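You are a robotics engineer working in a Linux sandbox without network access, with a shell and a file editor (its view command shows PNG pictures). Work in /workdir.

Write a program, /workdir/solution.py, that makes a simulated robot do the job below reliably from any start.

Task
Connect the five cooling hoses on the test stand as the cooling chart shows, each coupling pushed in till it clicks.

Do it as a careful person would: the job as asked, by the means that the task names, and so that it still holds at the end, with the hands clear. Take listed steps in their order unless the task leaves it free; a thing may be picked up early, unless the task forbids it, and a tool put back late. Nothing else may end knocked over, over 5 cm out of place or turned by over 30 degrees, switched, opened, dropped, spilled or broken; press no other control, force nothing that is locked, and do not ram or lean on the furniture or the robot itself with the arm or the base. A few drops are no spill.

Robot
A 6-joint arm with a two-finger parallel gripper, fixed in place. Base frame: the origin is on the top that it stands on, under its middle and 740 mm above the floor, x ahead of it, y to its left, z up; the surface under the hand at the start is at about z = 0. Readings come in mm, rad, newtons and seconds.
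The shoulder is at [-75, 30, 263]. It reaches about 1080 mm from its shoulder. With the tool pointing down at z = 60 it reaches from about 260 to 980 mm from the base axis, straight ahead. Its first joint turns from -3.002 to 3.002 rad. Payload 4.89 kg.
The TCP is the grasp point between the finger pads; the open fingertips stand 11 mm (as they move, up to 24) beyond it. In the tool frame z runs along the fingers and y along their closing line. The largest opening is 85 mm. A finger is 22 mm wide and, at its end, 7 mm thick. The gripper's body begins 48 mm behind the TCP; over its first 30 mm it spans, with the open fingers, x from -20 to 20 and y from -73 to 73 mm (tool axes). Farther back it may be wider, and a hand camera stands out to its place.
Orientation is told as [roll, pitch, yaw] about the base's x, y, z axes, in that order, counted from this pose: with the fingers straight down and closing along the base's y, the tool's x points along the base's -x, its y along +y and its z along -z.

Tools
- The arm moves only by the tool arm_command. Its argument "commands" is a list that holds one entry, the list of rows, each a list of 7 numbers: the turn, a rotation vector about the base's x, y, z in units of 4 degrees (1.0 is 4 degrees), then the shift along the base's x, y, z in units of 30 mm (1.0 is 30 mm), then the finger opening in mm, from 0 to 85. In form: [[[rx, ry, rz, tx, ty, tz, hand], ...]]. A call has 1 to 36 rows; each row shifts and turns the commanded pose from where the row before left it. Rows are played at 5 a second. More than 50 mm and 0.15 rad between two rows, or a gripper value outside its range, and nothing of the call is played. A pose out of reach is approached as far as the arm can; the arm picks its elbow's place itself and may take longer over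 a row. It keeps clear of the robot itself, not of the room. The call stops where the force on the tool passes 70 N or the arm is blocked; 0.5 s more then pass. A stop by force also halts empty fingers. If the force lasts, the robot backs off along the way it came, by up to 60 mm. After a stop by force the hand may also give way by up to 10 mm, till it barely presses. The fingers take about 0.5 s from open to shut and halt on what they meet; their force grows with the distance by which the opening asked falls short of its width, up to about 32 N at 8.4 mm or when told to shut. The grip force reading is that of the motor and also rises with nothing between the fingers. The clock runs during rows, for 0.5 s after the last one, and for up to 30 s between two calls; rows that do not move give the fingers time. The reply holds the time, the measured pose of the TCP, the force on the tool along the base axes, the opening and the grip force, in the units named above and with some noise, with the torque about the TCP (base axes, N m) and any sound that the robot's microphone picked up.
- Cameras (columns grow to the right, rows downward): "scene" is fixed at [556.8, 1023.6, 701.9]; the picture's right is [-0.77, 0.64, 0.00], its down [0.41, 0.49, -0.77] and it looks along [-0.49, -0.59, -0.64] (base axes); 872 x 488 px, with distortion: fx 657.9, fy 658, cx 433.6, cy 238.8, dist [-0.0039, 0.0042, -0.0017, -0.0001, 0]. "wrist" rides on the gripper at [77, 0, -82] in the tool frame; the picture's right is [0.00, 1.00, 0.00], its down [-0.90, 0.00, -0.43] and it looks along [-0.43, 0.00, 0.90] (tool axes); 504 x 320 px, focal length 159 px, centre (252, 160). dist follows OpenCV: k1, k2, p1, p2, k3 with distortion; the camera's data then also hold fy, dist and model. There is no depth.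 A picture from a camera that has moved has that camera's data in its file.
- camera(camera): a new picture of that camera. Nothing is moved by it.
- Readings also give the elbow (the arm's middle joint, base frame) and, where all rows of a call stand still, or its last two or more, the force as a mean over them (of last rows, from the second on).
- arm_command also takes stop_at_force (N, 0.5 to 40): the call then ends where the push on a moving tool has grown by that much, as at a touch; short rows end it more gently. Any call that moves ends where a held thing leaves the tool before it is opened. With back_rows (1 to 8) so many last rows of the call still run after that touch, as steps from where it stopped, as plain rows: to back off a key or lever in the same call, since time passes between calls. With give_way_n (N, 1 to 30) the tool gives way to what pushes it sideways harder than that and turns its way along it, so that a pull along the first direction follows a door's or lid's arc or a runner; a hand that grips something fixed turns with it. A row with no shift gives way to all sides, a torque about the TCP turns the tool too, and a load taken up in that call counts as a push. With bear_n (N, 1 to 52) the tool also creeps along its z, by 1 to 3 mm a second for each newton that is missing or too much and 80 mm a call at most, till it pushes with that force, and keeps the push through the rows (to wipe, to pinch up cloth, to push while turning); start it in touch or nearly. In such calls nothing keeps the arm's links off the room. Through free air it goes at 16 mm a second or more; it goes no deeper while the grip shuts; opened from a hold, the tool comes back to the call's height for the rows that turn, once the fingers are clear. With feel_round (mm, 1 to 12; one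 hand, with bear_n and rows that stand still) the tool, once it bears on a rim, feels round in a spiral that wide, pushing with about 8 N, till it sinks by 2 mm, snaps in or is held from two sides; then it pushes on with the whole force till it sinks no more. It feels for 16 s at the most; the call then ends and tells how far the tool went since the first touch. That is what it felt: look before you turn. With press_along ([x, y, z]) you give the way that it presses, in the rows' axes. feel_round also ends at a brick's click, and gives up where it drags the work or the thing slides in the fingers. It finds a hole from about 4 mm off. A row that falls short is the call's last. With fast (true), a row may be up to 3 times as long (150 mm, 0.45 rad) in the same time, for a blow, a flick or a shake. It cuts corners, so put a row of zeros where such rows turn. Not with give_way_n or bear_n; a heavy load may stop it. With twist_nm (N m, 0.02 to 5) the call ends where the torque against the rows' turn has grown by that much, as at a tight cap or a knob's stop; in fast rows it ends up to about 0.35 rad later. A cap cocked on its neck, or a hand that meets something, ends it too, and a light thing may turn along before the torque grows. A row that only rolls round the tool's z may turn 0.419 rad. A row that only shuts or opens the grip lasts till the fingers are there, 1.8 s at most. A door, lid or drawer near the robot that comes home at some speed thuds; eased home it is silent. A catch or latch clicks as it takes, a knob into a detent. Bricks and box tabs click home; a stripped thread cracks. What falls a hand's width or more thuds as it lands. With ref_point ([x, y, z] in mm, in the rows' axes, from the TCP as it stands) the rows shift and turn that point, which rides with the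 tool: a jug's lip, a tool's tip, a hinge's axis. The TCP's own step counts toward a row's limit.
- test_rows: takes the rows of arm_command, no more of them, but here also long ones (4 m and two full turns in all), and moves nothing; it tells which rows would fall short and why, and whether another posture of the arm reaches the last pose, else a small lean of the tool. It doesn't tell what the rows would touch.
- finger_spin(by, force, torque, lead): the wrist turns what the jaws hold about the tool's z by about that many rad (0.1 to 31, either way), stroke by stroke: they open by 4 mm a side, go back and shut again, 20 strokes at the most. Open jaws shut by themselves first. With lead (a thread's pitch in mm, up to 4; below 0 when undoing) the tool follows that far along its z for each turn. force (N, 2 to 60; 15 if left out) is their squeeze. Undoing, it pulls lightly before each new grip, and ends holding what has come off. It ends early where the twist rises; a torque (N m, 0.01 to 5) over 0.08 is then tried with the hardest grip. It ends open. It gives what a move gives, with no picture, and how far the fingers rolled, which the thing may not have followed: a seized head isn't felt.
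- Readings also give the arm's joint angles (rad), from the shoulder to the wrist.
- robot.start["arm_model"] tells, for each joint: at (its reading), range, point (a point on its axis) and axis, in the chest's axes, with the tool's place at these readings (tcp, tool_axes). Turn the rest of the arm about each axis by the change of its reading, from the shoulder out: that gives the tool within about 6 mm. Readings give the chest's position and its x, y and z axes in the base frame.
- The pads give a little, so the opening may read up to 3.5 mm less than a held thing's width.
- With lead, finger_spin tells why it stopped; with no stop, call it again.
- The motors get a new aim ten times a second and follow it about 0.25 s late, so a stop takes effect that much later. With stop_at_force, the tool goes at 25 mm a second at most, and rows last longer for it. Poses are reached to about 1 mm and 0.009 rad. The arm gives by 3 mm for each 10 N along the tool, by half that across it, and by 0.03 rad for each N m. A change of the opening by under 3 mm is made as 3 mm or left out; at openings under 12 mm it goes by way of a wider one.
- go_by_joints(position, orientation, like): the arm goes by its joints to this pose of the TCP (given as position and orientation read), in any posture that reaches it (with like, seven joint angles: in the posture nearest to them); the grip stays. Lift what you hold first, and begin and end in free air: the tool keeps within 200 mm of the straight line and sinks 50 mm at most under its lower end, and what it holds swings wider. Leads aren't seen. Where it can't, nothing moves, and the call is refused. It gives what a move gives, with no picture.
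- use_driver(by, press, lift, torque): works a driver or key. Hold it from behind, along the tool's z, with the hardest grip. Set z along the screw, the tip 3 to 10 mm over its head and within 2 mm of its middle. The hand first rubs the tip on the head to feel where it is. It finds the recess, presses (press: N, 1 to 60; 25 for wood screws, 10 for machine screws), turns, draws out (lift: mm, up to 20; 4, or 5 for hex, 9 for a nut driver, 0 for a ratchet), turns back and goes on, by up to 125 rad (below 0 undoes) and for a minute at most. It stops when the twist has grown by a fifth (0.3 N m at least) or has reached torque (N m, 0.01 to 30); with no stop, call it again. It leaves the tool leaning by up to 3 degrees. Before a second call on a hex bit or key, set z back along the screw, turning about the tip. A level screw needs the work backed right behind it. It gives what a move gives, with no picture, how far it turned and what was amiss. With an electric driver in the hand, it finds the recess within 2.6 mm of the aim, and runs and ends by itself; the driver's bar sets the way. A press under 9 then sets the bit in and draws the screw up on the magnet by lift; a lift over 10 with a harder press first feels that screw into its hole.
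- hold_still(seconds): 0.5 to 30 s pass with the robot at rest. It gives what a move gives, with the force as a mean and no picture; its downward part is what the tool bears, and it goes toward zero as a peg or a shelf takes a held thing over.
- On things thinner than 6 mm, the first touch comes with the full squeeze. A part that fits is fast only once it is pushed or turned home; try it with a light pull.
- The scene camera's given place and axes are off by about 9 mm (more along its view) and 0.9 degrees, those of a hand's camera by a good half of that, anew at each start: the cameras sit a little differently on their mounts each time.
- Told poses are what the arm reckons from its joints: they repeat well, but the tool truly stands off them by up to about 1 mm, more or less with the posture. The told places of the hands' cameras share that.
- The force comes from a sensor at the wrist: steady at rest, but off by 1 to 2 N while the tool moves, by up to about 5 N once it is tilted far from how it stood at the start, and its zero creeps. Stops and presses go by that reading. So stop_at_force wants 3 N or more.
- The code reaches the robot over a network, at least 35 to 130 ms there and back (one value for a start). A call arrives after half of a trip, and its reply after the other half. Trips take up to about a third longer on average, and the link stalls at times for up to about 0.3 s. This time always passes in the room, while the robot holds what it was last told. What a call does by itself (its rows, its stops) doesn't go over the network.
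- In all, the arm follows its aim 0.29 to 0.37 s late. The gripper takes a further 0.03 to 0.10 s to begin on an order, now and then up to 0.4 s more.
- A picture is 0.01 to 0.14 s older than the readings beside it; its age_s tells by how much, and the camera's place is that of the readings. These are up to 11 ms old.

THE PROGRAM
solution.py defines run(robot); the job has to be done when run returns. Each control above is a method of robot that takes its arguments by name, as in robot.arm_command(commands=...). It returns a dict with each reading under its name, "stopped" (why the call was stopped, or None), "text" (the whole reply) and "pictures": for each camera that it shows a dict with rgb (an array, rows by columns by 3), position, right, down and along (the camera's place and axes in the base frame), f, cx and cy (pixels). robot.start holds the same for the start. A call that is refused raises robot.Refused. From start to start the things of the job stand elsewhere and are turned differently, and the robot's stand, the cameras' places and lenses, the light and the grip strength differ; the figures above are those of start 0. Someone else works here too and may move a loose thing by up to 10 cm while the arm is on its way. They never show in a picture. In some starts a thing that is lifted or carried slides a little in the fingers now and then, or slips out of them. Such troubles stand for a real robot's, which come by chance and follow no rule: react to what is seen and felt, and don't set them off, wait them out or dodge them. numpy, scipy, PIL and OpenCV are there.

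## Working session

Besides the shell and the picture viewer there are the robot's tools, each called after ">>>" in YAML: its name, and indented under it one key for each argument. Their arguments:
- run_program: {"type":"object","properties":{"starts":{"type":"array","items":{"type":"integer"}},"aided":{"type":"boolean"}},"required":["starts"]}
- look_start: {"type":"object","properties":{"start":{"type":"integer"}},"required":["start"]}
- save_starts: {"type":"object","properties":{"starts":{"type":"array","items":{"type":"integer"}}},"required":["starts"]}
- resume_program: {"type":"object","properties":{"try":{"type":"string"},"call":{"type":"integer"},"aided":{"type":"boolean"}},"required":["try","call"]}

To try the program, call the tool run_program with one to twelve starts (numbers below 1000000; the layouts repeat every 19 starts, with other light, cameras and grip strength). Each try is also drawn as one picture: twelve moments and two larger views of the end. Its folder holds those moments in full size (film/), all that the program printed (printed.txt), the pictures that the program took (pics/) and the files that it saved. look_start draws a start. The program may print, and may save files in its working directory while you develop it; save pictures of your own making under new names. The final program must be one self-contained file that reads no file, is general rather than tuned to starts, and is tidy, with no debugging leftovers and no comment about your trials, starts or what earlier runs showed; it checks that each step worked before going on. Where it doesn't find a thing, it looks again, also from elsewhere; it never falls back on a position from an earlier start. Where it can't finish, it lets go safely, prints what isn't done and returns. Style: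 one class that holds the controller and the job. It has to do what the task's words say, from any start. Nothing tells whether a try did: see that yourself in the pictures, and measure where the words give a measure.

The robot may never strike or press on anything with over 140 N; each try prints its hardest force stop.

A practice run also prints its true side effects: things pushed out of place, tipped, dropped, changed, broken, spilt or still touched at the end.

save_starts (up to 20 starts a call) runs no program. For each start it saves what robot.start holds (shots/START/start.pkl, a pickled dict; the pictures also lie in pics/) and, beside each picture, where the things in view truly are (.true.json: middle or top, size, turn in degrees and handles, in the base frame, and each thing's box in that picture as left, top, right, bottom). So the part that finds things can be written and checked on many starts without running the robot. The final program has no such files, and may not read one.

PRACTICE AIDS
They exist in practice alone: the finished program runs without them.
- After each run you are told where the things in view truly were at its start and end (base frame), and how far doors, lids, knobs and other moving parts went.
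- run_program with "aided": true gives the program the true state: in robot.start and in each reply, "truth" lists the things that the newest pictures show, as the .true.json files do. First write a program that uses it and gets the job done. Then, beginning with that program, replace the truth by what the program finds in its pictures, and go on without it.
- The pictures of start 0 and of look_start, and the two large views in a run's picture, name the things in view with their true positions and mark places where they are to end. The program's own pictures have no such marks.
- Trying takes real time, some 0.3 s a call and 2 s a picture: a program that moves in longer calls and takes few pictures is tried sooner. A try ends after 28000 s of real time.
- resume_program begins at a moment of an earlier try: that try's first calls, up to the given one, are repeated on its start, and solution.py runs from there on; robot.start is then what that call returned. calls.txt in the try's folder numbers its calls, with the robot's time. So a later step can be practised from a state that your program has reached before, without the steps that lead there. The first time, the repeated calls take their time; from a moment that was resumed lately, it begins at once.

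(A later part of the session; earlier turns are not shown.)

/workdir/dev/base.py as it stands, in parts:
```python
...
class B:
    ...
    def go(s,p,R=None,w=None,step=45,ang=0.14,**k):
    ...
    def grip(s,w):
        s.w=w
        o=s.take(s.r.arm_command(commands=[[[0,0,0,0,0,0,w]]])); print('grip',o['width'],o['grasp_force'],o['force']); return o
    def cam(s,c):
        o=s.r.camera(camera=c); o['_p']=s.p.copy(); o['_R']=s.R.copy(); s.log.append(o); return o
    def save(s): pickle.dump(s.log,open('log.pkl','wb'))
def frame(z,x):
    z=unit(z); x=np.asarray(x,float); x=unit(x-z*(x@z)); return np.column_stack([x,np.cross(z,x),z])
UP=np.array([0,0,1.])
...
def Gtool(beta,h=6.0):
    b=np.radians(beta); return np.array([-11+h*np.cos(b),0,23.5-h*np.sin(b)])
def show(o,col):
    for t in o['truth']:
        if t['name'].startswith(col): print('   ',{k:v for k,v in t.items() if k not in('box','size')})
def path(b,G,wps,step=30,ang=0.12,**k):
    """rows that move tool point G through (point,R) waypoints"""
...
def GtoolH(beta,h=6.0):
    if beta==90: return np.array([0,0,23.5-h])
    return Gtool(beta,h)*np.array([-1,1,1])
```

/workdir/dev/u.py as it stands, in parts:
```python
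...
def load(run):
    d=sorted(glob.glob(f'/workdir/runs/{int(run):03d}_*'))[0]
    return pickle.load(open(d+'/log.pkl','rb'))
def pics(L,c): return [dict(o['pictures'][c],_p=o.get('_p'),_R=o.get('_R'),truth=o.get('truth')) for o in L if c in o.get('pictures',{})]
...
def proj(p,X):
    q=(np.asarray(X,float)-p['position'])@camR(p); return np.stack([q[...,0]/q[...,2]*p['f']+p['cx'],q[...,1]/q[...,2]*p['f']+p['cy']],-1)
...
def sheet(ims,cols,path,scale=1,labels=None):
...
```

>>> run_program:
  starts: [5]
  aided: true

```text
start 5: the program ran to its end; ended at 30 s after 40 calls; force stops 0; side effects: none; picture: runs/004_start5/film.png
truly, at the start (base frame, mm): blue hose middle [439.0, -116.0, 4.0]; blue coupling middle [257.0, -115.0, 7.0], turned -174.0 degrees; blue coupling middle [622.0, -116.0, 7.0], turned -175.0 degrees; yellow hose middle [433.0, -364.0, 4.0]; yellow coupling middle [275.0, -364.0, 7.0], turned -148.0 degrees; yellow coupling middle [590.0, -364.0, 7.0], turned -147.0 degrees; green hose middle [396.0, -74.0, 4.0]; green coupling middle [213.0, -72.0, 7.0], turned -173.0 degrees; green coupling middle [578.0, -77.0, 7.0], turned -170.0 degrees; white hose middle [410.0, -331.0, 4.0]; white coupling middle [263.0, -331.0, 7.0], turned -46.0 degrees; white coupling middle [558.0, -331.0, 7.0], turned -52.0 degrees; red hose middle [368.0, -278.0, 4.0]; red coupling middle [186.0, -283.0, 7.0], turned -171.0 degrees; red coupling middle [551.0, -274.0, 7.0], turned -175.0 degrees; cooling chart middle [494.0, 107.0, 133.0], turned 19.0 degrees
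truly, at the end (base frame, mm): blue hose middle [439.0, -116.0, 4.0]; blue coupling middle [257.0, -115.0, 7.0], turned -174.0 degrees; blue coupling middle [622.0, -116.0, 7.0], turned -175.0 degrees; yellow hose middle [433.0, -364.0, 4.0]; yellow coupling middle [275.0, -364.0, 7.0], turned -148.0 degrees; yellow coupling middle [590.0, -364.0, 7.0], turned -147.0 degrees; green hose middle [396.0, -74.0, 4.0]; green coupling middle [213.0, -72.0, 7.0], turned -173.0 degrees; green coupling middle [578.0, -77.0, 7.0], turned -170.0 degrees; white hose middle [410.0, -331.0, 4.0]; white coupling middle [263.0, -331.0, 7.0], turned -46.0 degrees; white coupling middle [558.0, -331.0, 7.0], turned -52.0 degrees; red hose middle [369.0, -279.0, 4.0]; red coupling middle [186.0, -283.0, 7.0], turned -176.0 degrees; red coupling middle [551.0, -275.0, 7.0], turned -177.0 degrees
0.06, 0.42] w 0.0 26.5 t 23.4 [-0.871, 1.23, 0.0, 0.988, 0.646, 0.871, 0.0] 
chest axes: [[1.0, 0.0, 0.0], [0.0, 1.0, 0.0], [0.0, 0.0, 1.0]] []
path [ 621.4 -199.8   66.1] -> [ 621.4 -199.9   65.6] angerr 0.002 F [3.5, -0.3, 1.2] [-0.11, -0.04, 0.48] w 0.0 25.9 t 24.3 [-0.871, 1.236, 0.0, 0.986, 0.649, 0.871, 0.0] 
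chest axes: [[1.0, 0.0, 0.0], [0.0, 1.0, 0.0], [0.0, 0.0, 1.0]] []
path [ 621.4 -199.9   63.1] -> [ 621.2 -199.7   63.5] angerr 0.005 F [3.0, 0.1, 1.3] [-0.12, -0.04, 0.41] w 0.0 26.3 t 25.2 [-0.871, 1.234, 0.0, 0.993, 0.663, 0.871, 0.003] 
chest axes: [[1.0, 0.0, 0.0], [0.0, 1.0, 0.0], [0.0, 0.0, 1.0]] []
time: 25.2
position: [621.2, -217.2, 63.6]
orientation: [0.213, 1.566, -1.358]
force: [3.0, 0.1, 1.3]
torque: [-0.12, -0.04, 0.41]
width: 0.0
grasp_force: 26.3
joint angles: [-0.871, 1.234, 0.0, 0.993, 0.663, 0.871, 0.003]
elbow: [323.0, -302.0, 403.9]
joints allow a turn about the tool's z of: [2.967, -2.967]
chest position: [0.1, -0.0, 263.1]
chest axes: [[1.0, 0.0, 0.0], [0.0, 1.0, 0.0], [0.0, 0.0, 1.0]]
    {'name': 'red hose', 'centre': [369.0, -279.0, 4.0], 'corners': [[207.0, -283.0, 7.0], [207.0, -283.0, 7.0], [531.0, -275.0, 7.0], [531.0, -275.0, 7.0]], 'top_z': 7.0}
    {'name': 'red coupling', 'centre': [186.0, -283.0, 7.0], 'yaw': -176.0, 'tilt': 90, 'foot_top_z': [0.0, 15.0]}
grip 28.1 0.1 [2.7, -0.1, 1.2]
path [ 621.3 -279.7   63.5] -> [ 620.9 -280.1   62.9] angerr 0.009 F [3.4, 0.5, 0.5] [-0.01, -0.04, 0.47] w 28.1 0.1 t 27.7 [-0.939, 1.379, 0.0, 0.668, 0.485, 0.939, 0.005] 
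    {'name': 'red hose', 'centre': [369.0, -279.0, 4.0], 'corners': [[207.0, -283.0, 7.0], [207.0, -283.0, 7.0], [531.0, -275.0, 7.0], [531.0, -275.0, 7.0]], 'top_z': 7.0}
    {'name': 'red coupling', 'centre': [186.0, -283.0, 7.0], 'yaw': -176.0, 'tilt': 90, 'foot_top_z': [0.0, 15.0]}
    {'name': 'red coupling', 'centre': [551.0, -275.0, 7.0], 'yaw': -177.0, 'tilt': 90, 'foot_top_z': [0.0, 15.0]}
path [ 500 -400  250] -> [ 500.6 -399.5  250.4] angerr 0.008 F [2.8, 0.4, 0.3] [0.03, -0.05, 0.39] w 28.1 0.1 t 30.3 [-1.154, 1.196, 0.0, 0.553, 0.173, 1.148, -0.002] 
    {'name': 'red hose', 'centre': [369.0, -279.0, 4.0], 'corners': [[207.0, -283.0, 7.0], [207.0, -283.0, 7.0], [531.0, -275.0, 7.0], [531.0, -275.0, 7.0]], 'top_z': 7.0}
    {'name': 'red coupling', 'centre': [186.0, -283.0, 7.0], 'yaw': -176.0, 'tilt': 90, 'foot_top_z': [0.0, 15.0]}
    {'name': 'red coupling', 'centre': [551.0, -275.0, 7.0], 'yaw': -177.0, 'tilt': 90, 'foot_top_z': [0.0, 15.0]}
```

```bash
cd /workdir && head -8 runs/004_start5/printed.txt; python3 -c "
import sys; sys.path.insert(0,'dev')
from u import *
L=load(4)
sheet([p['rgb'] for p in pics(L,'wrist')[1:7]]+[p['rgb'][100:420,100:604] for p in pics(L,'scene')[1:6:2]],3,'v/a.png',1)
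"
```

```text
go [ 450 -200  250] -> [ 449.5 -200.2  249.8] angerr 0.004 F [0.7, 0.3, 0.2] w 85.1 0.0 t 2.1
path [ 537.5 -274.    67.5] -> [ 538.5 -274.3   67.7] angerr 0.0 F [0.0, 0.3, 0.1] [-0.04, 0.0, -0.01] w 28.4 0.0 t 4.2 [-0.766, 0.483, 0.0, 2.009, 2.492, 1.571, -0.766] 
path [ 537.5 -274.    22.5] -> [ 536.5 -273.6   22.4] angerr 0.002 F [0.3, -0.7, 0.2] [0.11, 0.05, -0.01] w 28.4 0.0 t 5.3 [-0.768, 0.578, 0.0, 2.028, 2.608, 1.571, -0.768] 
STOP stopped in row 2: the force on the tool changed by as much as was asked; the commanded pose now lies on the row's line, as far along as the tool got
path [ 537.5 -274.     7.5] -> [ 537.9 -274.2   16.9] angerr 0.003 F [0.6, 0.7, 1.7] [0.01, 0.07, 0.0] w 28.4 0.1 t 6.7 [-0.768, 0.593, 0.0, 2.023, 2.616, 1.569, -0.768] 
grip 0.0 25.5 [-2.3, 2.2, 12.2]
STOP stopped in row 3: the held thing left the tool; the commanded pose is now the measured one
path [ 537.5 -274.   127.5] -> [ 536.8 -273.3   77.2] angerr 0.004 F [0.5, -0.3, 0.0] [0.04, 0.06, -0.01] w 0.0 25.7 t 8.9 [-0.766, 0.463, 0.0, 2.005, 2.464, 1.573, -0.766] 
```

View /workdir/v/a.png

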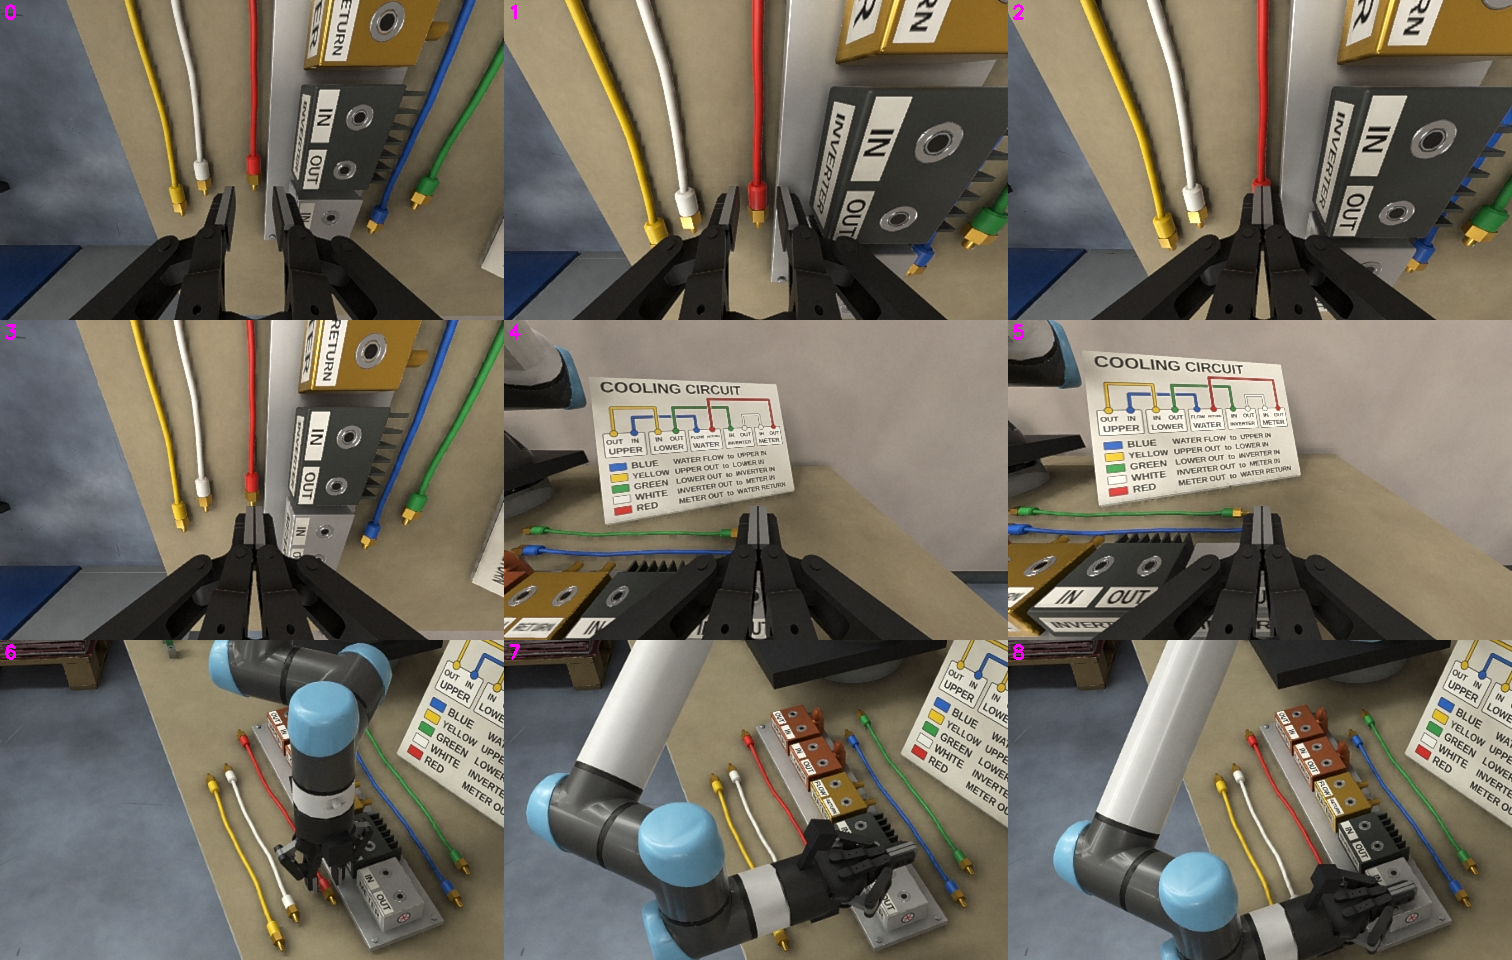

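```bash
cd /workdir && cat dev/base.py > solution.py && cat >> solution.py <<'EOF'
def run(robot):
    b=B(robot); A=np.array
    try:
      b.go([450,-200,250])
      for col,a,c,port,beta,H in (('yellow',[-1.,0,0],[275,-364,7.5],[202.5,-200.5,51],75,1),('green',[1.,0,0],[578,-77,7.5],[485.4,-200.4,51],55,0)):
        tR=toolH if H else toolR
        G=GtoolH(beta) if H else Gtool(beta)
        a=A(a); g=A(c)-a*13.5; port=A(port)
        R=tR(a,UP,beta); b.w=26
        path(b,G,[(A([450,-280,200]),frame([0,0,-1],[0,1 if H else -1,0])),(g+UP*60,R)]); b.cam('wrist')
        path(b,G,[(g+UP*15,R)]); 
        path(b,G,[(g,R)],step=8,stop_at_force=10); b.cam('wrist');b.cam('scene')
        b.grip(0); b.cam('wrist')
        path(b,G,[(g+UP*120,R)]); b.cam('wrist'); show(b.cam('scene'),col)
        R2=tR(-UP,[0,-1,0],beta)
        path(b,G,[(port+UP*90,R2)]); b.cam('wrist'); show(b.cam('scene'),col)
        path(b,G,[(port+UP*42,R2)]); b.cam('wrist'); show(b.cam('scene'),col)
        for i in range(12):
            o=path(b,G,[(port+UP*(39.5-2.5*i),R2)]); print([l for l in o['text'].split('\n')[11:] if 'chest' not in l])
            if o['force'][2]>25: break
        b.cam('wrist'); show(b.cam('scene'),col)
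        b.grip(28); b.cam('wrist')
        path(b,G,[(b.p+b.R@G-R2[:,2]*80,R2)]); b.cam('wrist'); show(b.cam('scene'),col)
        path(b,G,[(A([400,-400,250]),R2)]); b.cam('wrist'); show(b.cam('scene'),col)
    finally:
        b.save()
EOF
```

```text
(no output)
```

>>> run_program:
  starts: [5]
  aided: true

```text
start 5: the program ran to its end; ended at 67 s after 79 calls; force stops 0; side effects: none; picture: runs/005_start5/film.png
truly, at the start (base frame, mm): blue hose middle [439.0, -116.0, 4.0]; blue coupling middle [257.0, -115.0, 7.0], turned -174.0 degrees; blue coupling middle [622.0, -116.0, 7.0], turned -175.0 degrees; yellow hose middle [433.0, -364.0, 4.0]; yellow coupling middle [275.0, -364.0, 7.0], turned -148.0 degrees; yellow coupling middle [590.0, -364.0, 7.0], turned -147.0 degrees; green hose middle [396.0, -74.0, 4.0]; green coupling middle [213.0, -72.0, 7.0], turned -173.0 degrees; green coupling middle [578.0, -77.0, 7.0], turned -170.0 degrees; white hose middle [410.0, -331.0, 4.0]; white coupling middle [263.0, -331.0, 7.0], turned -46.0 degrees; white coupling middle [558.0, -331.0, 7.0], turned -52.0 degrees; red hose middle [368.0, -278.0, 4.0]; red coupling middle [186.0, -283.0, 7.0], turned -171.0 degrees; red coupling middle [551.0, -274.0, 7.0], turned -175.0 degrees; cooling chart middle [494.0, 107.0, 133.0], turned 19.0 degrees
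truly, at the end (base frame, mm): blue hose middle [439.0, -116.0, 4.0]; blue coupling middle [257.0, -115.0, 7.0], turned -174.0 degrees; blue coupling middle [622.0, -116.0, 7.0], turned -175.0 degrees; yellow hose middle [285.0, -227.0, 109.0]; yellow coupling middle [201.0, -201.0, 55.0], turned 89.0 degrees; yellow coupling middle [368.0, -276.0, 21.0], turned -124.0 degrees; green hose middle [389.0, -96.0, 14.0]; green coupling middle [215.0, -56.0, 7.0], turned -92.0 degrees; green coupling middle [542.0, -178.0, 54.0], turned 64.0 degrees; white hose middle [410.0, -331.0, 4.0]; white coupling middle [263.0, -331.0, 7.0], turned -171.0 degrees; white coupling middle [558.0, -331.0, 7.0], turned -146.0 degrees; red hose middle [368.0, -278.0, 4.0]; red coupling middle [186.0, -283.0, 7.0], turned -177.0 degrees; red coupling middle [551.0, -274.0, 7.0], turned -179.0 degrees; cooling chart middle [494.0, 107.0, 133.0], turned 19.0 degrees
7, 3.054] 
[]
path [ 485.4 -200.4   73. ] -> [ 506.9 -160.5  121.3] angerr 0.876 F [0.9, 0.8, 1.0] [-0.16, 0.07, 0.07] w 14.5 36.4 t 59.6 [-0.846, 0.347, 0.0, 2.025, 2.002, 1.197, 3.058] 
[]
path [ 485.4 -200.4   70.5] -> [ 504.9 -162.8  119.8] angerr 0.852 F [1.5, 0.9, 1.0] [-0.19, 0.14, 0.12] w 14.5 35.9 t 60.5 [-0.855, 0.36, 0.0, 2.014, 1.981, 1.196, 3.061] 
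[]
path [ 485.4 -200.4   68. ] -> [ 503.  -164.9  118.1] angerr 0.829 F [1.2, 0.7, 0.7] [-0.13, 0.08, 0.09] w 14.5 36.2 t 61.4 [-0.866, 0.372, 0.0, 2.004, 1.958, 1.189, 3.056] 
[]
path [ 485.4 -200.4   65.5] -> [ 502.4 -166.5  116.6] angerr 0.816 F [1.7, 0.7, 0.6] [-0.12, 0.15, 0.11] w 14.5 35.5 t 62.2 [-0.873, 0.379, 0.0, 1.998, 1.95, 1.185, 3.056] 
[]
path [ 485.4 -200.4   63. ] -> [ 500.8 -168.2  115.9] angerr 0.797 F [1.1, 0.7, 0.4] [-0.11, 0.08, 0.08] w 14.5 35.8 t 63.1 [-0.878, 0.386, 0.0, 1.991, 1.932, 1.183, 3.06] 
[]
    {'name': 'green hose', 'centre': [371.0, -116.0, 110.0], 'corners': [[246.0, -80.0, 26.0], [498.0, -167.0, 121.0], [498.0, -167.0, 121.0], [246.0, -80.0, 26.0]], 'top_z': 158.0}
    {'name': 'green coupling', 'centre': [229.0, -77.0, 14.0], 'yaw': 39.0, 'tilt': 56, 'foot_top_z': [-7.0, 36.0]}
    {'name': 'green coupling', 'centre': [509.0, -172.0, 104.0], 'yaw': -67.0, 'tilt': 36, 'foot_top_z': [80.0, 129.0]}
grip 28.1 0.1 [1.2, 0.5, 1.1]
path [ 500.9 -233.8  160.6] -> [ 499.9 -170.2  116.4] angerr 0.776 F [1.4, 0.8, 1.0] [-0.13, 0.13, 0.12] w 28.1 0.1 t 65.3 [-0.883, 0.394, 0.0, 1.977, 1.909, 1.183, 3.063] 
    {'name': 'green hose', 'centre': [389.0, -96.0, 14.0], 'corners': [[236.0, -57.0, 7.0], [527.0, -166.0, 49.0], [527.0, -166.0, 49.0], [236.0, -57.0, 7.0]], 'top_z': 49.0}
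    {'name': 'green coupling', 'centre': [215.0, -56.0, 7.0], 'yaw': -92.0, 'tilt': 90, 'foot_top_z': [-4.0, 19.0]}
    {'name': 'green coupling', 'centre': [542.0, -178.0, 54.0], 'yaw': 64.0, 'tilt': 106, 'foot_top_z': [37.0, 71.0]}
path [ 400 -400  250] -> [ 477.9 -217.8  143.5] angerr 0.637 F [1.3, 0.9, 1.1] [-0.15, 0.11, 0.1] w 28.1 0.1 t 66.7 [-0.979, 0.414, 0.0, 1.862, 1.698, 1.21, 3.061] 
    {'name': 'green hose', 'centre': [389.0, -96.0, 14.0], 'corners': [[236.0, -57.0, 7.0], [527.0, -166.0, 49.0], [527.0, -166.0, 49.0], [236.0, -57.0, 7.0]], 'top_z': 49.0}
    {'name': 'green coupling', 'centre': [215.0, -56.0, 7.0], 'yaw': -92.0, 'tilt': 90, 'foot_top_z': [-4.0, 19.0]}
    {'name': 'green coupling', 'centre': [542.0, -178.0, 54.0], 'yaw': 64.0, 'tilt': 106, 'foot_top_z': [37.0, 71.0]}
```

```bash
cd /workdir; head -62 runs/005_start5/printed.txt | cut -c1-200 | grep -v '^\[\]'; python3 -c "
import sys; sys.path.insert(0,'dev')
from u import *
L=load(5)
sheet([p['rgb'] for p in pics(L,'wrist')[2:11]]+[p['rgb'][60:380,100:604] for p in pics(L,'scene')[2:8]],3,'v/a.png',1)
"
```

```text
go [ 450 -200  250] -> [ 449.5 -200.2  249.8] angerr 0.004 F [0.7, 0.3, 0.2] w 85.1 0.0 t 2.1
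path [ 288.5 -364.    67.5] -> [ 288.2 -364.2   68.3] angerr 0.01 F [0.8, -0.2, 0.6] [0.04, 0.09, -0.02] w 26.1 0.1 t 8.4 [-1.203, 0.332, 0.0, 2.253, 2.482, 1.808, 1.957] 
path [ 288.5 -364.    22.5] -> [ 289.1 -363.1   21.8] angerr 0.006 F [0.3, -0.3, 0.5] [0.04, 0.01, -0.02] w 26.1 0.1 t 9.5 [-1.194, 0.457, 0.0, 2.276, 2.639, 1.817, 1.955] 
path [ 288.5 -364.     7.5] -> [ 288.  -365.6    7.3] angerr 0.004 F [0.4, -0.8, 1.3] [0.11, 0.01, -0.05] w 26.1 0.1 t 10.8 [-1.197, 0.499, 0.0, 2.274, 2.677, 1.817, 1.96] 
grip 16.8 35.7 [0.1, -0.4, 0.6]
path [ 288.5 -364.   127.5] -> [ 288.5 -364.3  127.5] angerr 0.007 F [0.3, -0.7, 0.0] [0.1, 0.03, -0.06] w 16.8 35.6 t 13.7 [-1.199, 0.188, 0.0, 2.213, 2.307, 1.812, 1.948] 
    {'name': 'yellow hose', 'centre': [421.0, -364.0, 74.0], 'corners': [[296.0, -364.0, 128.0], [296.0, -364.0, 128.0], [545.0, -364.0, 17.0], [545.0, -364.0, 17.0]], 'top_z': 128.0}
    {'name': 'yellow coupling', 'centre': [275.0, -364.0, 128.0], 'yaw': -98.0, 'tilt': 90, 'foot_top_z': [120.0, 135.0]}
    {'name': 'yellow coupling', 'centre': [564.0, -363.0, 10.0], 'yaw': 1.0, 'tilt': 71, 'foot_top_z': [-4.0, 25.0]}
path [ 202.5 -200.5  141. ] -> [ 203.1 -201.   141.1] angerr 0.007 F [2.8, 0.3, 0.7] [-0.11, 0.08, 0.36] w 16.8 36.3 t 18.1 [-1.553, 0.541, 0.0, 2.032, 1.269, 1.55, 0.007] 
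    {'name': 'yellow hose', 'centre': [290.0, -230.0, 136.0], 'corners': [[203.0, -202.0, 148.0], [360.0, -270.0, 39.0], [360.0, -270.0, 39.0], [205.0, -200.0, 162.0]], 'top_z': 188.0}
    {'name': 'yellow coupling', 'centre': [203.0, -202.0, 128.0], 'yaw': 89.0, 'tilt': 1, 'foot_top_z': [105.0, 150.0]}
    {'name': 'yellow coupling', 'centre': [368.0, -276.0, 21.0], 'yaw': -124.0, 'tilt': 29, 'foot_top_z': [-3.0, 45.0]}
path [ 202.5 -200.5   93. ] -> [ 202.2 -199.9   93.2] angerr 0.004 F [3.0, 0.5, 1.3] [-0.19, 0.08, 0.44] w 16.8 36.1 t 19.3 [-1.55, 0.654, 0.0, 2.033, 1.379, 1.555, 0.005] 
    {'name': 'yellow hose', 'centre': [287.0, -227.0, 119.0], 'corners': [[202.0, -200.0, 100.0], [360.0, -270.0, 39.0], [360.0, -270.0, 39.0], [204.0, -198.0, 121.0]], 'top_z': 159.0}
    {'name': 'yellow coupling', 'centre': [203.0, -201.0, 79.0], 'yaw': 89.0, 'tilt': 1, 'foot_top_z': [56.0, 102.0]}
    {'name': 'yellow coupling', 'centre': [368.0, -276.0, 21.0], 'yaw': -124.0, 'tilt': 29, 'foot_top_z': [-3.0, 45.0]}
path [ 202.5 -200.5   90.5] -> [ 201.8 -200.7   90.6] angerr 0.003 F [2.8, 0.5, 1.7] [-0.23, 0.07, 0.41] w 16.8 36.8 t 20.3 [-1.552, 0.661, 0.0, 2.032, 1.384, 1.555, 0.005] 
path [ 202.5 -200.5   88. ] -> [ 203.  -200.3   87.5] angerr 0.007 F [2.5, 0.4, 1.0] [-0.13, 0.04, 0.36] w 16.8 36.2 t 21.2 [-1.55, 0.667, 0.0, 2.033, 1.395, 1.552, -0.002] 
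path [ 202.5 -200.5   85.5] -> [ 203.2 -200.4   85.7] angerr 0.007 F [2.4, 0.1, 0.8] [-0.1, 0.03, 0.36] w 16.8 35.9 t 22.0 [-1.553, 0.672, 0.0, 2.033, 1.396, 1.55, 0.009] 
path [ 202.5 -200.5   83. ] -> [ 201.5 -201.1   83.2] angerr 0.004 F [2.7, 0.3, 1.1] [-0.13, 0.06, 0.4] w 16.8 35.4 t 22.9 [-1.552, 0.679, 0.0, 2.032, 1.4, 1.557, 0.007] 
path [ 202.5 -200.5   80.5] -> [ 202.3 -200.1   80.6] angerr 0.003 F [1.2, 0.8, 2.2] [-0.21, 0.08, 0.36] w 16.8 35.1 t 23.8 [-1.553, 0.684, 0.0, 2.033, 1.407, 1.552, 0.003] 
path [ 202.5 -200.5   78. ] -> [ 202.3 -200.4   80.6] angerr 0.011 F [-1.2, 0.5, 13.5] [0.08, 0.14, 0.43] w 16.8 35.6 t 24.6 [-1.552, 0.691, 0.0, 2.026, 1.4, 1.553, 0.005] 
path [ 202.5 -200.5   75.5] -> [ 201.4 -200.1   74.7] angerr 0.009 F [-5.3, 2.2, 8.5] [0.07, 0.25, 0.47] w 16.8 35.4 t 25.5 [-1.55, 0.696, 0.0, 2.032, 1.421, 1.559, 0.01] 
path [ 202.5 -200.5   73. ] -> [ 201.3 -200.3   74.2] angerr 0.007 F [-9.4, 1.0, 12.5] [0.08, 0.37, 0.58] w 16.8 35.9 t 26.4 [-1.552, 0.702, 0.0, 2.03, 1.419, 1.559, 0.005] 
path [ 202.5 -200.5   70.5] -> [ 201.2 -200.3   72.5] angerr 0.005 F [-12.4, 1.3, 21.0] [0.17, 0.41, 0.66] w 17.2 35.8 t 27.3 [-1.553, 0.707, 0.0, 2.028, 1.422, 1.557, 0.007] 
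path [ 202.5 -200.5   68. ] -> [ 201.4 -200.3   68.3] angerr 0.007 F [-17.2, 2.4, 20.8] [0.2, 0.42, 0.7] w 17.2 35.5 t 28.1 [-1.552, 0.717, 0.0, 2.026, 1.431, 1.559, 0.007] 
['heard: snap']
path [ 202.5 -200.5   65.5] -> [ 201.4 -200.5   67. ] angerr 0.004 F [-23.4, 4.1, 26.7] [0.38, 0.51, 0.89] w 17.2 35.9 t 29.0 [-1.553, 0.719, 0.0, 2.028, 1.435, 1.557, 0.007] 
    {'name': 'yellow hose', 'centre': [285.0, -227.0, 109.0], 'corners': [[202.0, -201.0, 75.0], [360.0, -270.0, 39.0], [360.0, -270.0, 39.0], [204.0, -199.0, 97.0]], 'top_z': 146.0}
    {'name': 'yellow coupling', 'centre': [202.0, -201.0, 55.0], 'yaw': 89.0, 'tilt': 1, 'foot_top_z': [32.0, 77.0]}
    {'name': 'yellow coupling', 'centre': [368.0, -276.0, 21.0], 'yaw': -124.0, 'tilt': 29, 'foot_top_z': [-3.0, 45.0]}
grip 27.7 0.1 [2.4, 0.4, 1.4]
path [ 201.2 -277.8   87.6] -> [ 207.9 -278.4   81.2] angerr 0.036 F [2.3, 0.6, 0.8] [-0.06, 0.05, 0.29] w 27.7 0.2 t 32.4 [-1.559, 0.761, 0.0, 1.813, 1.286, 1.531, -0.007] 
    {'name': 'yellow hose', 'centre': [285.0, -227.0, 109.0], 'corners': [[202.0, -201.0, 75.0], [360.0, -270.0, 39.0], [360.0, -270.0, 39.0], [204.0, -198.0, 97.0]], 'top_z': 146.0}
    {'name': 'yellow coupling', 'centre': [201.0, -201.0, 55.0], 'yaw': 89.0, 'tilt': 1, 'foot_top_z': [32.0, 77.0]}
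    {'name': 'yellow coupling', 'centre': [368.0, -276.0, 21.0], 'yaw': -124.0, 'tilt': 29, 'foot_top_z': [-3.0, 45.0]}
path [ 400 -400  250] -> [ 400.8 -400.5  249.2] angerr 0.004 F [2.0, 0.5, 0.9] [-0.07, 0.03, 0.28] w 27.7 0.0 t 35.2 [-1.274, 0.88, 0.0, 1.03, 0.614, 1.283, 0.08] 
    {'name': 'yellow hose', 'centre': [285.0, -227.0, 109.0], 'corners': [[202.0, -201.0, 75.0], [360.0, -270.0, 39.0], [360.0, -270.0, 39.0], [204.0, -198.0, 97.0]], 'top_z': 146.0}
    {'name': 'yellow coupling', 'centre': [201.0, -201.0, 55.0], 'yaw': 89.0, 'tilt': 1, 'foot_top_z': [32.0, 77.0]}
    {'name': 'yellow coupling', 'centre': [368.0, -276.0, 21.0], 'yaw': -124.0, 'tilt': 29, 'foot_top_z': [-3.0, 45.0]}
path [564.5 -77.   67.5] -> [ 475.1 -232.6  157.5] angerr 0.566 F [0.8, 0.7, 0.1] [-0.05, 0.09, -0.01] w 27.7 0.1 t 42.3 [-1.065, 0.101, 0.0, 2.361, 2.559, 1.094, 2.583] 
path [564.5 -77.   22.5] -> [564.4 -77.1  23. ] angerr 0.008 F [1.2, 0.9, -0.9] [-0.07, 0.06, -0.06] w 27.7 0.1 t 44.6 [-0.586, 0.724, 0.0, 2.48, 3.73, 1.243, 2.648] 
path [564.5 -77.    7.5] -> [564.3 -76.6   7.3] angerr 0.002 F [1.0, 1.2, -1.1] [-0.11, 0.02, -0.09] w 27.7 0.1 t 45.9 [-0.581, 0.782, 0.0, 2.466, 3.779, 1.251, 2.649] 
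grip 14.5 35.9 [1.6, 1.2, -0.7]
path [564.5 -77.  127.5] -> [565.2 -77.1 127.4] angerr 0.002 F [1.4, 1.0, -1.6] [-0.08, 0.03, -0.07] w 14.5 35.7 t 48.8 [-0.579, 0.321, 0.0, 2.498, 3.348, 1.251, 2.649] 
    {'name': 'green hose', 'centre': [411.0, -75.0, 66.0], 'corners': [[260.0, -73.0, 12.0], [260.0, -73.0, 12.0], [559.0, -77.0, 127.0], [559.0, -77.0, 127.0]], 'top_z': 127.0}
    {'name': 'green coupling', 'centre': [240.0, -73.0, 9.0], 'yaw': 0.0, 'tilt': 81, 'foot_top_z': [-2.0, 19.0]}
    {'name': 'green coupling', 'centre': [579.0, -77.0, 127.0], 'yaw': 135.0, 'tilt': 90, 'foot_top_z': [120.0, 135.0]}
path [ 485.4 -200.4  141. ] -> [ 525.9 -136.8  133.8] angerr 1.112 F [0.9, 0.5, -0.1] [-0.04, 0.08, 0.05] w 14.5 35.8 t 51.4 [-0.756, 0.255, 0.0, 2.126, 2.232, 1.232, 3.058] 
    {'name': 'green hose', 'centre': [386.0, -95.0, 100.0], 'corners': [[250.0, -76.0, 20.0], [522.0, -135.0, 138.0], [522.0, -135.0, 138.0], [250.0, -76.0, 20.0]], 'top_z': 154.0}
    {'name': 'green coupling', 'centre': [536.0, -142.0, 125.0], 'yaw': -61.0, 'tilt': 51, 'foot_top_z': [103.0, 147.0]}
```

View /workdir/v/a.png

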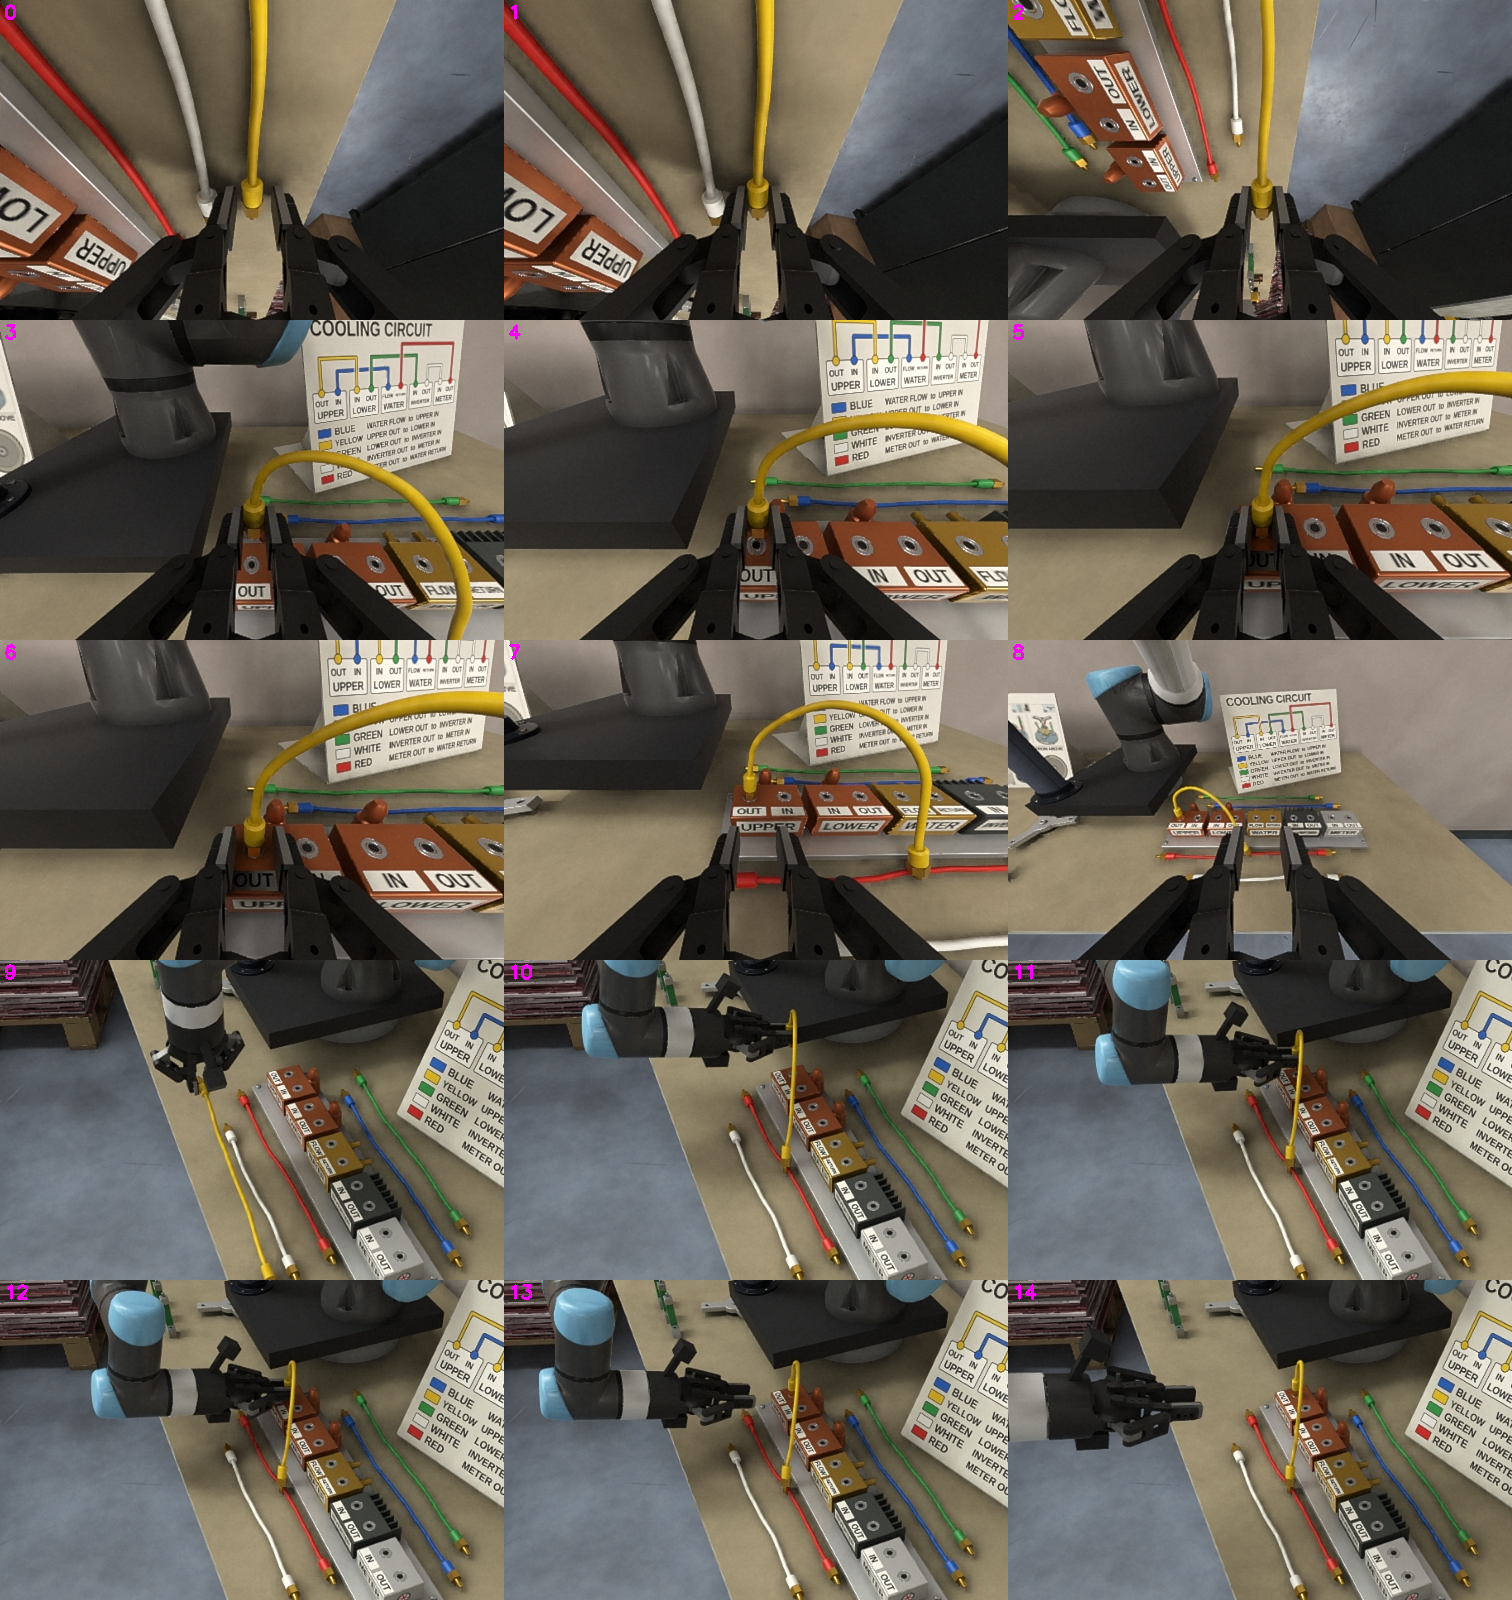

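```bash
cd /workdir && cat dev/base.py > solution.py && cat >> solution.py <<'EOF'
def run(robot):
    b=B(robot); A=np.array; Z=np.zeros(3)
    def look(t,az,el,d,roll=0):
        az,el=np.radians([az,el]); v=-A([np.cos(az)*np.cos(el),np.sin(az)*np.cos(el),np.sin(el)])
        right=A([-np.sin(az),np.cos(az),0]); down=np.cross(v,right)
        x=-0.43*v-0.903*down; z=0.903*v-0.43*down; R=frame(z,x)
        p=A(t)-v*d-R@A([77,0,-82]); path(b,Z,[(p,R)],step=45); b.cam('wrist')
    try:
        b.go([450,-250,300])
        for t,az,el,d in (((270,-200,46),0,85,170),((410,-200,46),0,85,170),((550,-200,46),0,85,170),((560,-200,46),-90,85,170),((410,-200,46),-90,85,170),((270,-200,46),-90,85,170),
                          ((270,-200,46),-80,50,200),((410,-200,46),-90,50,200),((560,-200,46),-90,50,200),((560,-200,46),-130,55,200),((400,-200,46),-90,70,400),((560,-160,46),0,55,200),((300,-160,46),10,55,200),((300,-130,46),30,75,200),((500,-130,46),30,75,200),((100,-100,100),-30,60,350)):
            look(t,az,el,d)
        sc=robot.start['pictures']['scene']; v=sc['along']; p=sc['position']+v*470
        path(b,Z,[(A([500,-300,300]),frame([0,0,-1],[-1,0,0]))])
        p=p-sc['down']*(-90)
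        for w in (15,30,85):
            b.w=w; path(b,Z,[(p,frame(sc['down'],v))]); b.cam('scene'); b.cam('wrist')
        b.w=15
        for x in (sc['right'],-v,-sc['right']):
            path(b,Z,[(p,frame(sc['down'],x))]); b.cam('scene')
    finally:
        b.save()
EOF
python3 -c "
import pickle,numpy as np
for i in range(19):
    s=pickle.load(open(f'shots/{i}/start.pkl','rb')); print(i,s['chest position'],s['chest axes'][0],s['arm_model']['point'][0],end='; ')
"
```

```text
0 [-0.0, -0.1, 263.0] [1.0, 0.0, 0.0] [60.0, 0.0, 0.0]; 1 [-0.0, 0.1, 262.9] [1.0, 0.0, 0.0] [60.0, 0.0, 0.0]; 2 [-0.0, -0.1, 263.1] [1.0, 0.0, 0.0] [60.0, 0.0, 0.0]; 3 [0.0, -0.0, 263.1] [1.0, 0.0, 0.0] [60.0, 0.0, 0.0]; 4 [-0.2, -0.0, 263.0] [1.0, 0.0, 0.0] [60.0, 0.0, 0.0]; 5 [0.1, -0.0, 263.1] [1.0, 0.0004, 0.0] [60.0, 0.0, 0.0]; 6 [-0.1, 0.1, 263.0] [1.0, 0.0, 0.0] [60.0, 0.0, 0.0]; 7 [0.0, 0.0, 263.0] [1.0, 0.0004, 0.0] [60.0, 0.0, 0.0]; 8 [-0.1, -0.1, 263.0] [1.0, 0.0004, 0.0] [60.0, 0.0, 0.0]; 9 [-0.2, 0.0, 262.8] [1.0, 0.0, 0.0] [60.0, 0.0, 0.0]; 10 [0.3, 0.1, 263.0] [1.0, 0.0004, 0.0] [60.0, 0.0, 0.0]; 11 [0.2, -0.0, 263.0] [1.0, 0.0004, 0.0] [60.0, 0.0, 0.0]; 12 [0.0, 0.1, 263.0] [1.0, 0.0, 0.0] [60.0, 0.0, 0.0]; 13 [-0.0, -0.1, 263.0] [1.0, 0.0, 0.0] [60.0, 0.0, 0.0]; 14 [-0.1, -0.0, 263.1] [1.0, 0.0004, 0.0] [60.0, 0.0, 0.0]; 15 [0.1, 0.1, 263.2] [1.0, 0.0004, 0.0] [60.0, 0.0, 0.0]; 16 [0.1, -0.0, 262.9] [1.0, 0.0, 0.0] [60.0, 0.0, 0.0]; 17 [0.0, 0.2, 263.0] [1.0, 0.0, 0.0] [60.0, 0.0, 0.0]; 18 [0.1, -0.0, 263.0] [1.0, 0.0004, 0.0] [60.0, 0.0, 0.0]; 
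```

>>> run_program:
  starts: [8]
  aided: true

```text
start 8: the program ran to its end; ended at 56 s after 49 calls; force stops 0; side effects: none; picture: runs/006_start8/film.png
truly, at the start (base frame, mm): blue hose middle [461.0, -73.0, 6.0]; blue coupling middle [290.0, -9.0, 7.0], turned 83.0 degrees; blue coupling middle [637.0, -118.0, 7.0], turned -143.0 degrees; yellow hose middle [383.0, -382.0, 4.0]; yellow coupling middle [226.0, -382.0, 7.0], turned -176.0 degrees; yellow coupling middle [541.0, -381.0, 7.0], turned -179.0 degrees; green hose middle [375.0, -90.0, 4.0]; green coupling middle [196.0, -122.0, 7.0], turned -157.0 degrees; green coupling middle [556.0, -90.0, 7.0], turned 119.0 degrees; white hose middle [413.0, -362.0, 6.0]; white coupling middle [269.0, -397.0, 8.0], turned 28.0 degrees; white coupling middle [558.0, -338.0, 7.0], turned -163.0 degrees; red hose middle [338.0, -317.0, 4.0]; red coupling middle [161.0, -364.0, 7.0], turned -153.0 degrees; red coupling middle [516.0, -283.0, 7.0], turned -153.0 degrees; cooling chart middle [433.0, 77.0, 133.0], turned -8.0 degrees
truly, at the end (base frame, mm): blue hose middle [461.0, -73.0, 6.0]; blue coupling middle [290.0, -9.0, 7.0], turned 83.0 degrees; blue coupling middle [637.0, -118.0, 7.0], turned -143.0 degrees; yellow hose middle [383.0, -382.0, 4.0]; yellow coupling middle [226.0, -382.0, 7.0], turned -176.0 degrees; yellow coupling middle [541.0, -381.0, 7.0], turned -179.0 degrees; green hose middle [375.0, -90.0, 4.0]; green coupling middle [196.0, -122.0, 7.0], turned -157.0 degrees; green coupling middle [556.0, -90.0, 7.0], turned 119.0 degrees; white hose middle [413.0, -362.0, 6.0]; white coupling middle [269.0, -397.0, 8.0], turned 28.0 degrees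; white coupling middle [558.0, -338.0, 7.0], turned -163.0 degrees; red hose middle [338.0, -317.0, 4.0]; red coupling middle [161.0, -364.0, 7.0], turned -153.0 degrees; red coupling middle [516.0, -283.0, 7.0], turned -153.0 degrees
83, 0.916, 0.0, 1.306, 1.157, 1.037, 0.272] 
path [ 507.7 -262.3  102.4] -> [ 507.8 -262.8  102.3] angerr 0.006 F [1.2, -0.2, -3.3] [0.29, -0.25, 0.11] w 85.2 0.0 t 22.3 [-1.194, 0.572, 0.0, 2.023, 1.888, 0.696, 0.733] 
path [ 400.  -332.4  309.5] -> [ 400.2 -331.6  309. ] angerr 0.008 F [0.6, -0.3, -1.9] [0.22, 0.02, 0.08] w 85.2 0.0 t 24.6 [-1.199, 0.346, 0.0, 1.522, 1.117, 1.309, 0.269] 
path [ 641.3 -160.   102.4] -> [ 640.8 -159.3  102. ] angerr 0.006 F [-1.4, -1.7, 2.0] [0.11, -0.35, -0.2] w 85.2 0.0 t 28.4 [-0.367, 1.112, 0.0, 0.838, 0.918, 1.885, -0.187] 
path [ 380.1 -145.9  102.4] -> [ 379.7 -146.7  102.8] angerr 0.005 F [-1.4, -1.7, 2.2] [0.17, -0.36, -0.17] w 85.2 0.0 t 30.5 [-0.456, 0.574, 0.0, 1.932, 1.552, 2.114, -0.344] 
path [ 349.5 -101.4  126.8] -> [ 349.7 -100.6  126.3] angerr 0.006 F [-1.0, -0.8, 1.9] [0.19, -0.27, -0.03] w 85.2 0.0 t 32.4 [-0.374, 0.213, 0.0, 2.314, 2.039, 2.098, -0.764] 
path [ 549.5 -101.4  126.8] -> [ 549.5 -101.6  127.2] angerr 0.003 F [-1.5, -0.8, 2.0] [0.18, -0.32, -0.01] w 85.2 0.0 t 34.3 [-0.253, 0.572, 0.0, 1.714, 1.738, 2.042, -0.644] 
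path [ 230.9 -175.6  293.2] -> [ 231.5 -175.2  292.7] angerr 0.004 F [-1.0, -1.1, 0.3] [0.07, -0.1, -0.15] w 85.2 0.0 t 37.0 [-0.983, 0.021, 0.0, 2.021, 1.131, 1.944, -0.274] 
path [ 500 -300  300] -> [ 499.6 -301.2  299.7] angerr 0.01 F [0.0, 0.4, -0.6] [-0.06, -0.04, -0.01] w 85.2 0.0 t 39.9 [-0.852, 0.124, 0.0, 1.817, 1.934, 1.578, -0.848] 
path [ 755.4 -411.   147.3] -> [ 756.2 -410.5  146.5] angerr 0.003 F [-0.3, 0.3, -0.6] [-0.07, -0.07, -0.01] w 14.8 0.1 t 42.9 [-0.719, 0.81, 0.0, 1.274, 2.278, 1.508, -0.318] 
path [ 755.4 -411.   147.3] -> [ 755.7 -410.8  147.8] angerr 0.004 F [-0.5, 0.6, -0.7] [-0.1, -0.09, -0.04] w 30.0 0.1 t 44.8 [-0.719, 0.808, 0.0, 1.274, 2.279, 1.506, -0.319] 
path [ 755.4 -411.   147.3] -> [ 754.7 -411.4  147.4] angerr 0.003 F [0.3, 0.7, 0.0] [-0.1, 0.03, -0.03] w 85.2 0.1 t 46.7 [-0.721, 0.806, 0.0, 1.278, 2.281, 1.506, -0.319] 
path [ 755.4 -411.   147.3] -> [ 756.1 -411.9  147. ] angerr 0.006 F [-0.5, 0.2, -0.4] [-0.03, -0.09, 0.0] w 14.4 0.1 t 50.5 [-0.723, 0.81, 0.0, 1.274, 2.279, 1.501, 1.253] 
path [ 755.4 -411.   147.3] -> [ 756.7 -410.4  146.7] angerr 0.006 F [-0.1, 0.1, -0.7] [-0.04, -0.05, -0.02] w 14.4 0.0 t 54.3 [-0.719, 0.81, 0.0, 1.274, 2.279, 1.503, 2.824] 
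path [ 755.4 -411.   147.3] -> [ 755.3 -410.9  146.5] angerr 1.335 F [0.5, 0.5, -0.2] [-0.05, 0.04, -0.03] w 14.4 0.2 t 55.8 [-0.723, 0.806, 0.0, 1.278, 2.279, 1.497, 3.058]
```

```bash
cd /workdir && python3 -c "
import sys; sys.path.insert(0,'dev')
from u import *
L=load(6)
sheet([p['rgb'] for p in pics(L,'wrist')[1:17]],4,'v/a.png',1)
S=pics(L,'scene')[1:]
ims=[]
for i in (0,2,3):
    p=S[i]; im=(255*(p['rgb']/255.)**0.55).astype(np.uint8); im=cv2.resize(im,None,fx=2,fy=2,interpolation=cv2.INTER_CUBIC)
    ax=1 if i<3 else 0
    for a in range(-100,101,20):
        for z in range(-200,41,20):
            q=np.zeros(3);q[ax]=a;q[2]=z
            u=proj(p,p['_p']+p['_R']@q)*2+0.5
            cv2.circle(im,tuple(int(round(x)) for x in u),3 if a==0 and z==0 else 1,(255,0,0) if a==0 or z%100==0 else (0,255,0),-1)
    ims.append(im[100:850,540:1200])
sheet(ims,3,'v/b.png',1)
"
```

```text
(no output)
```

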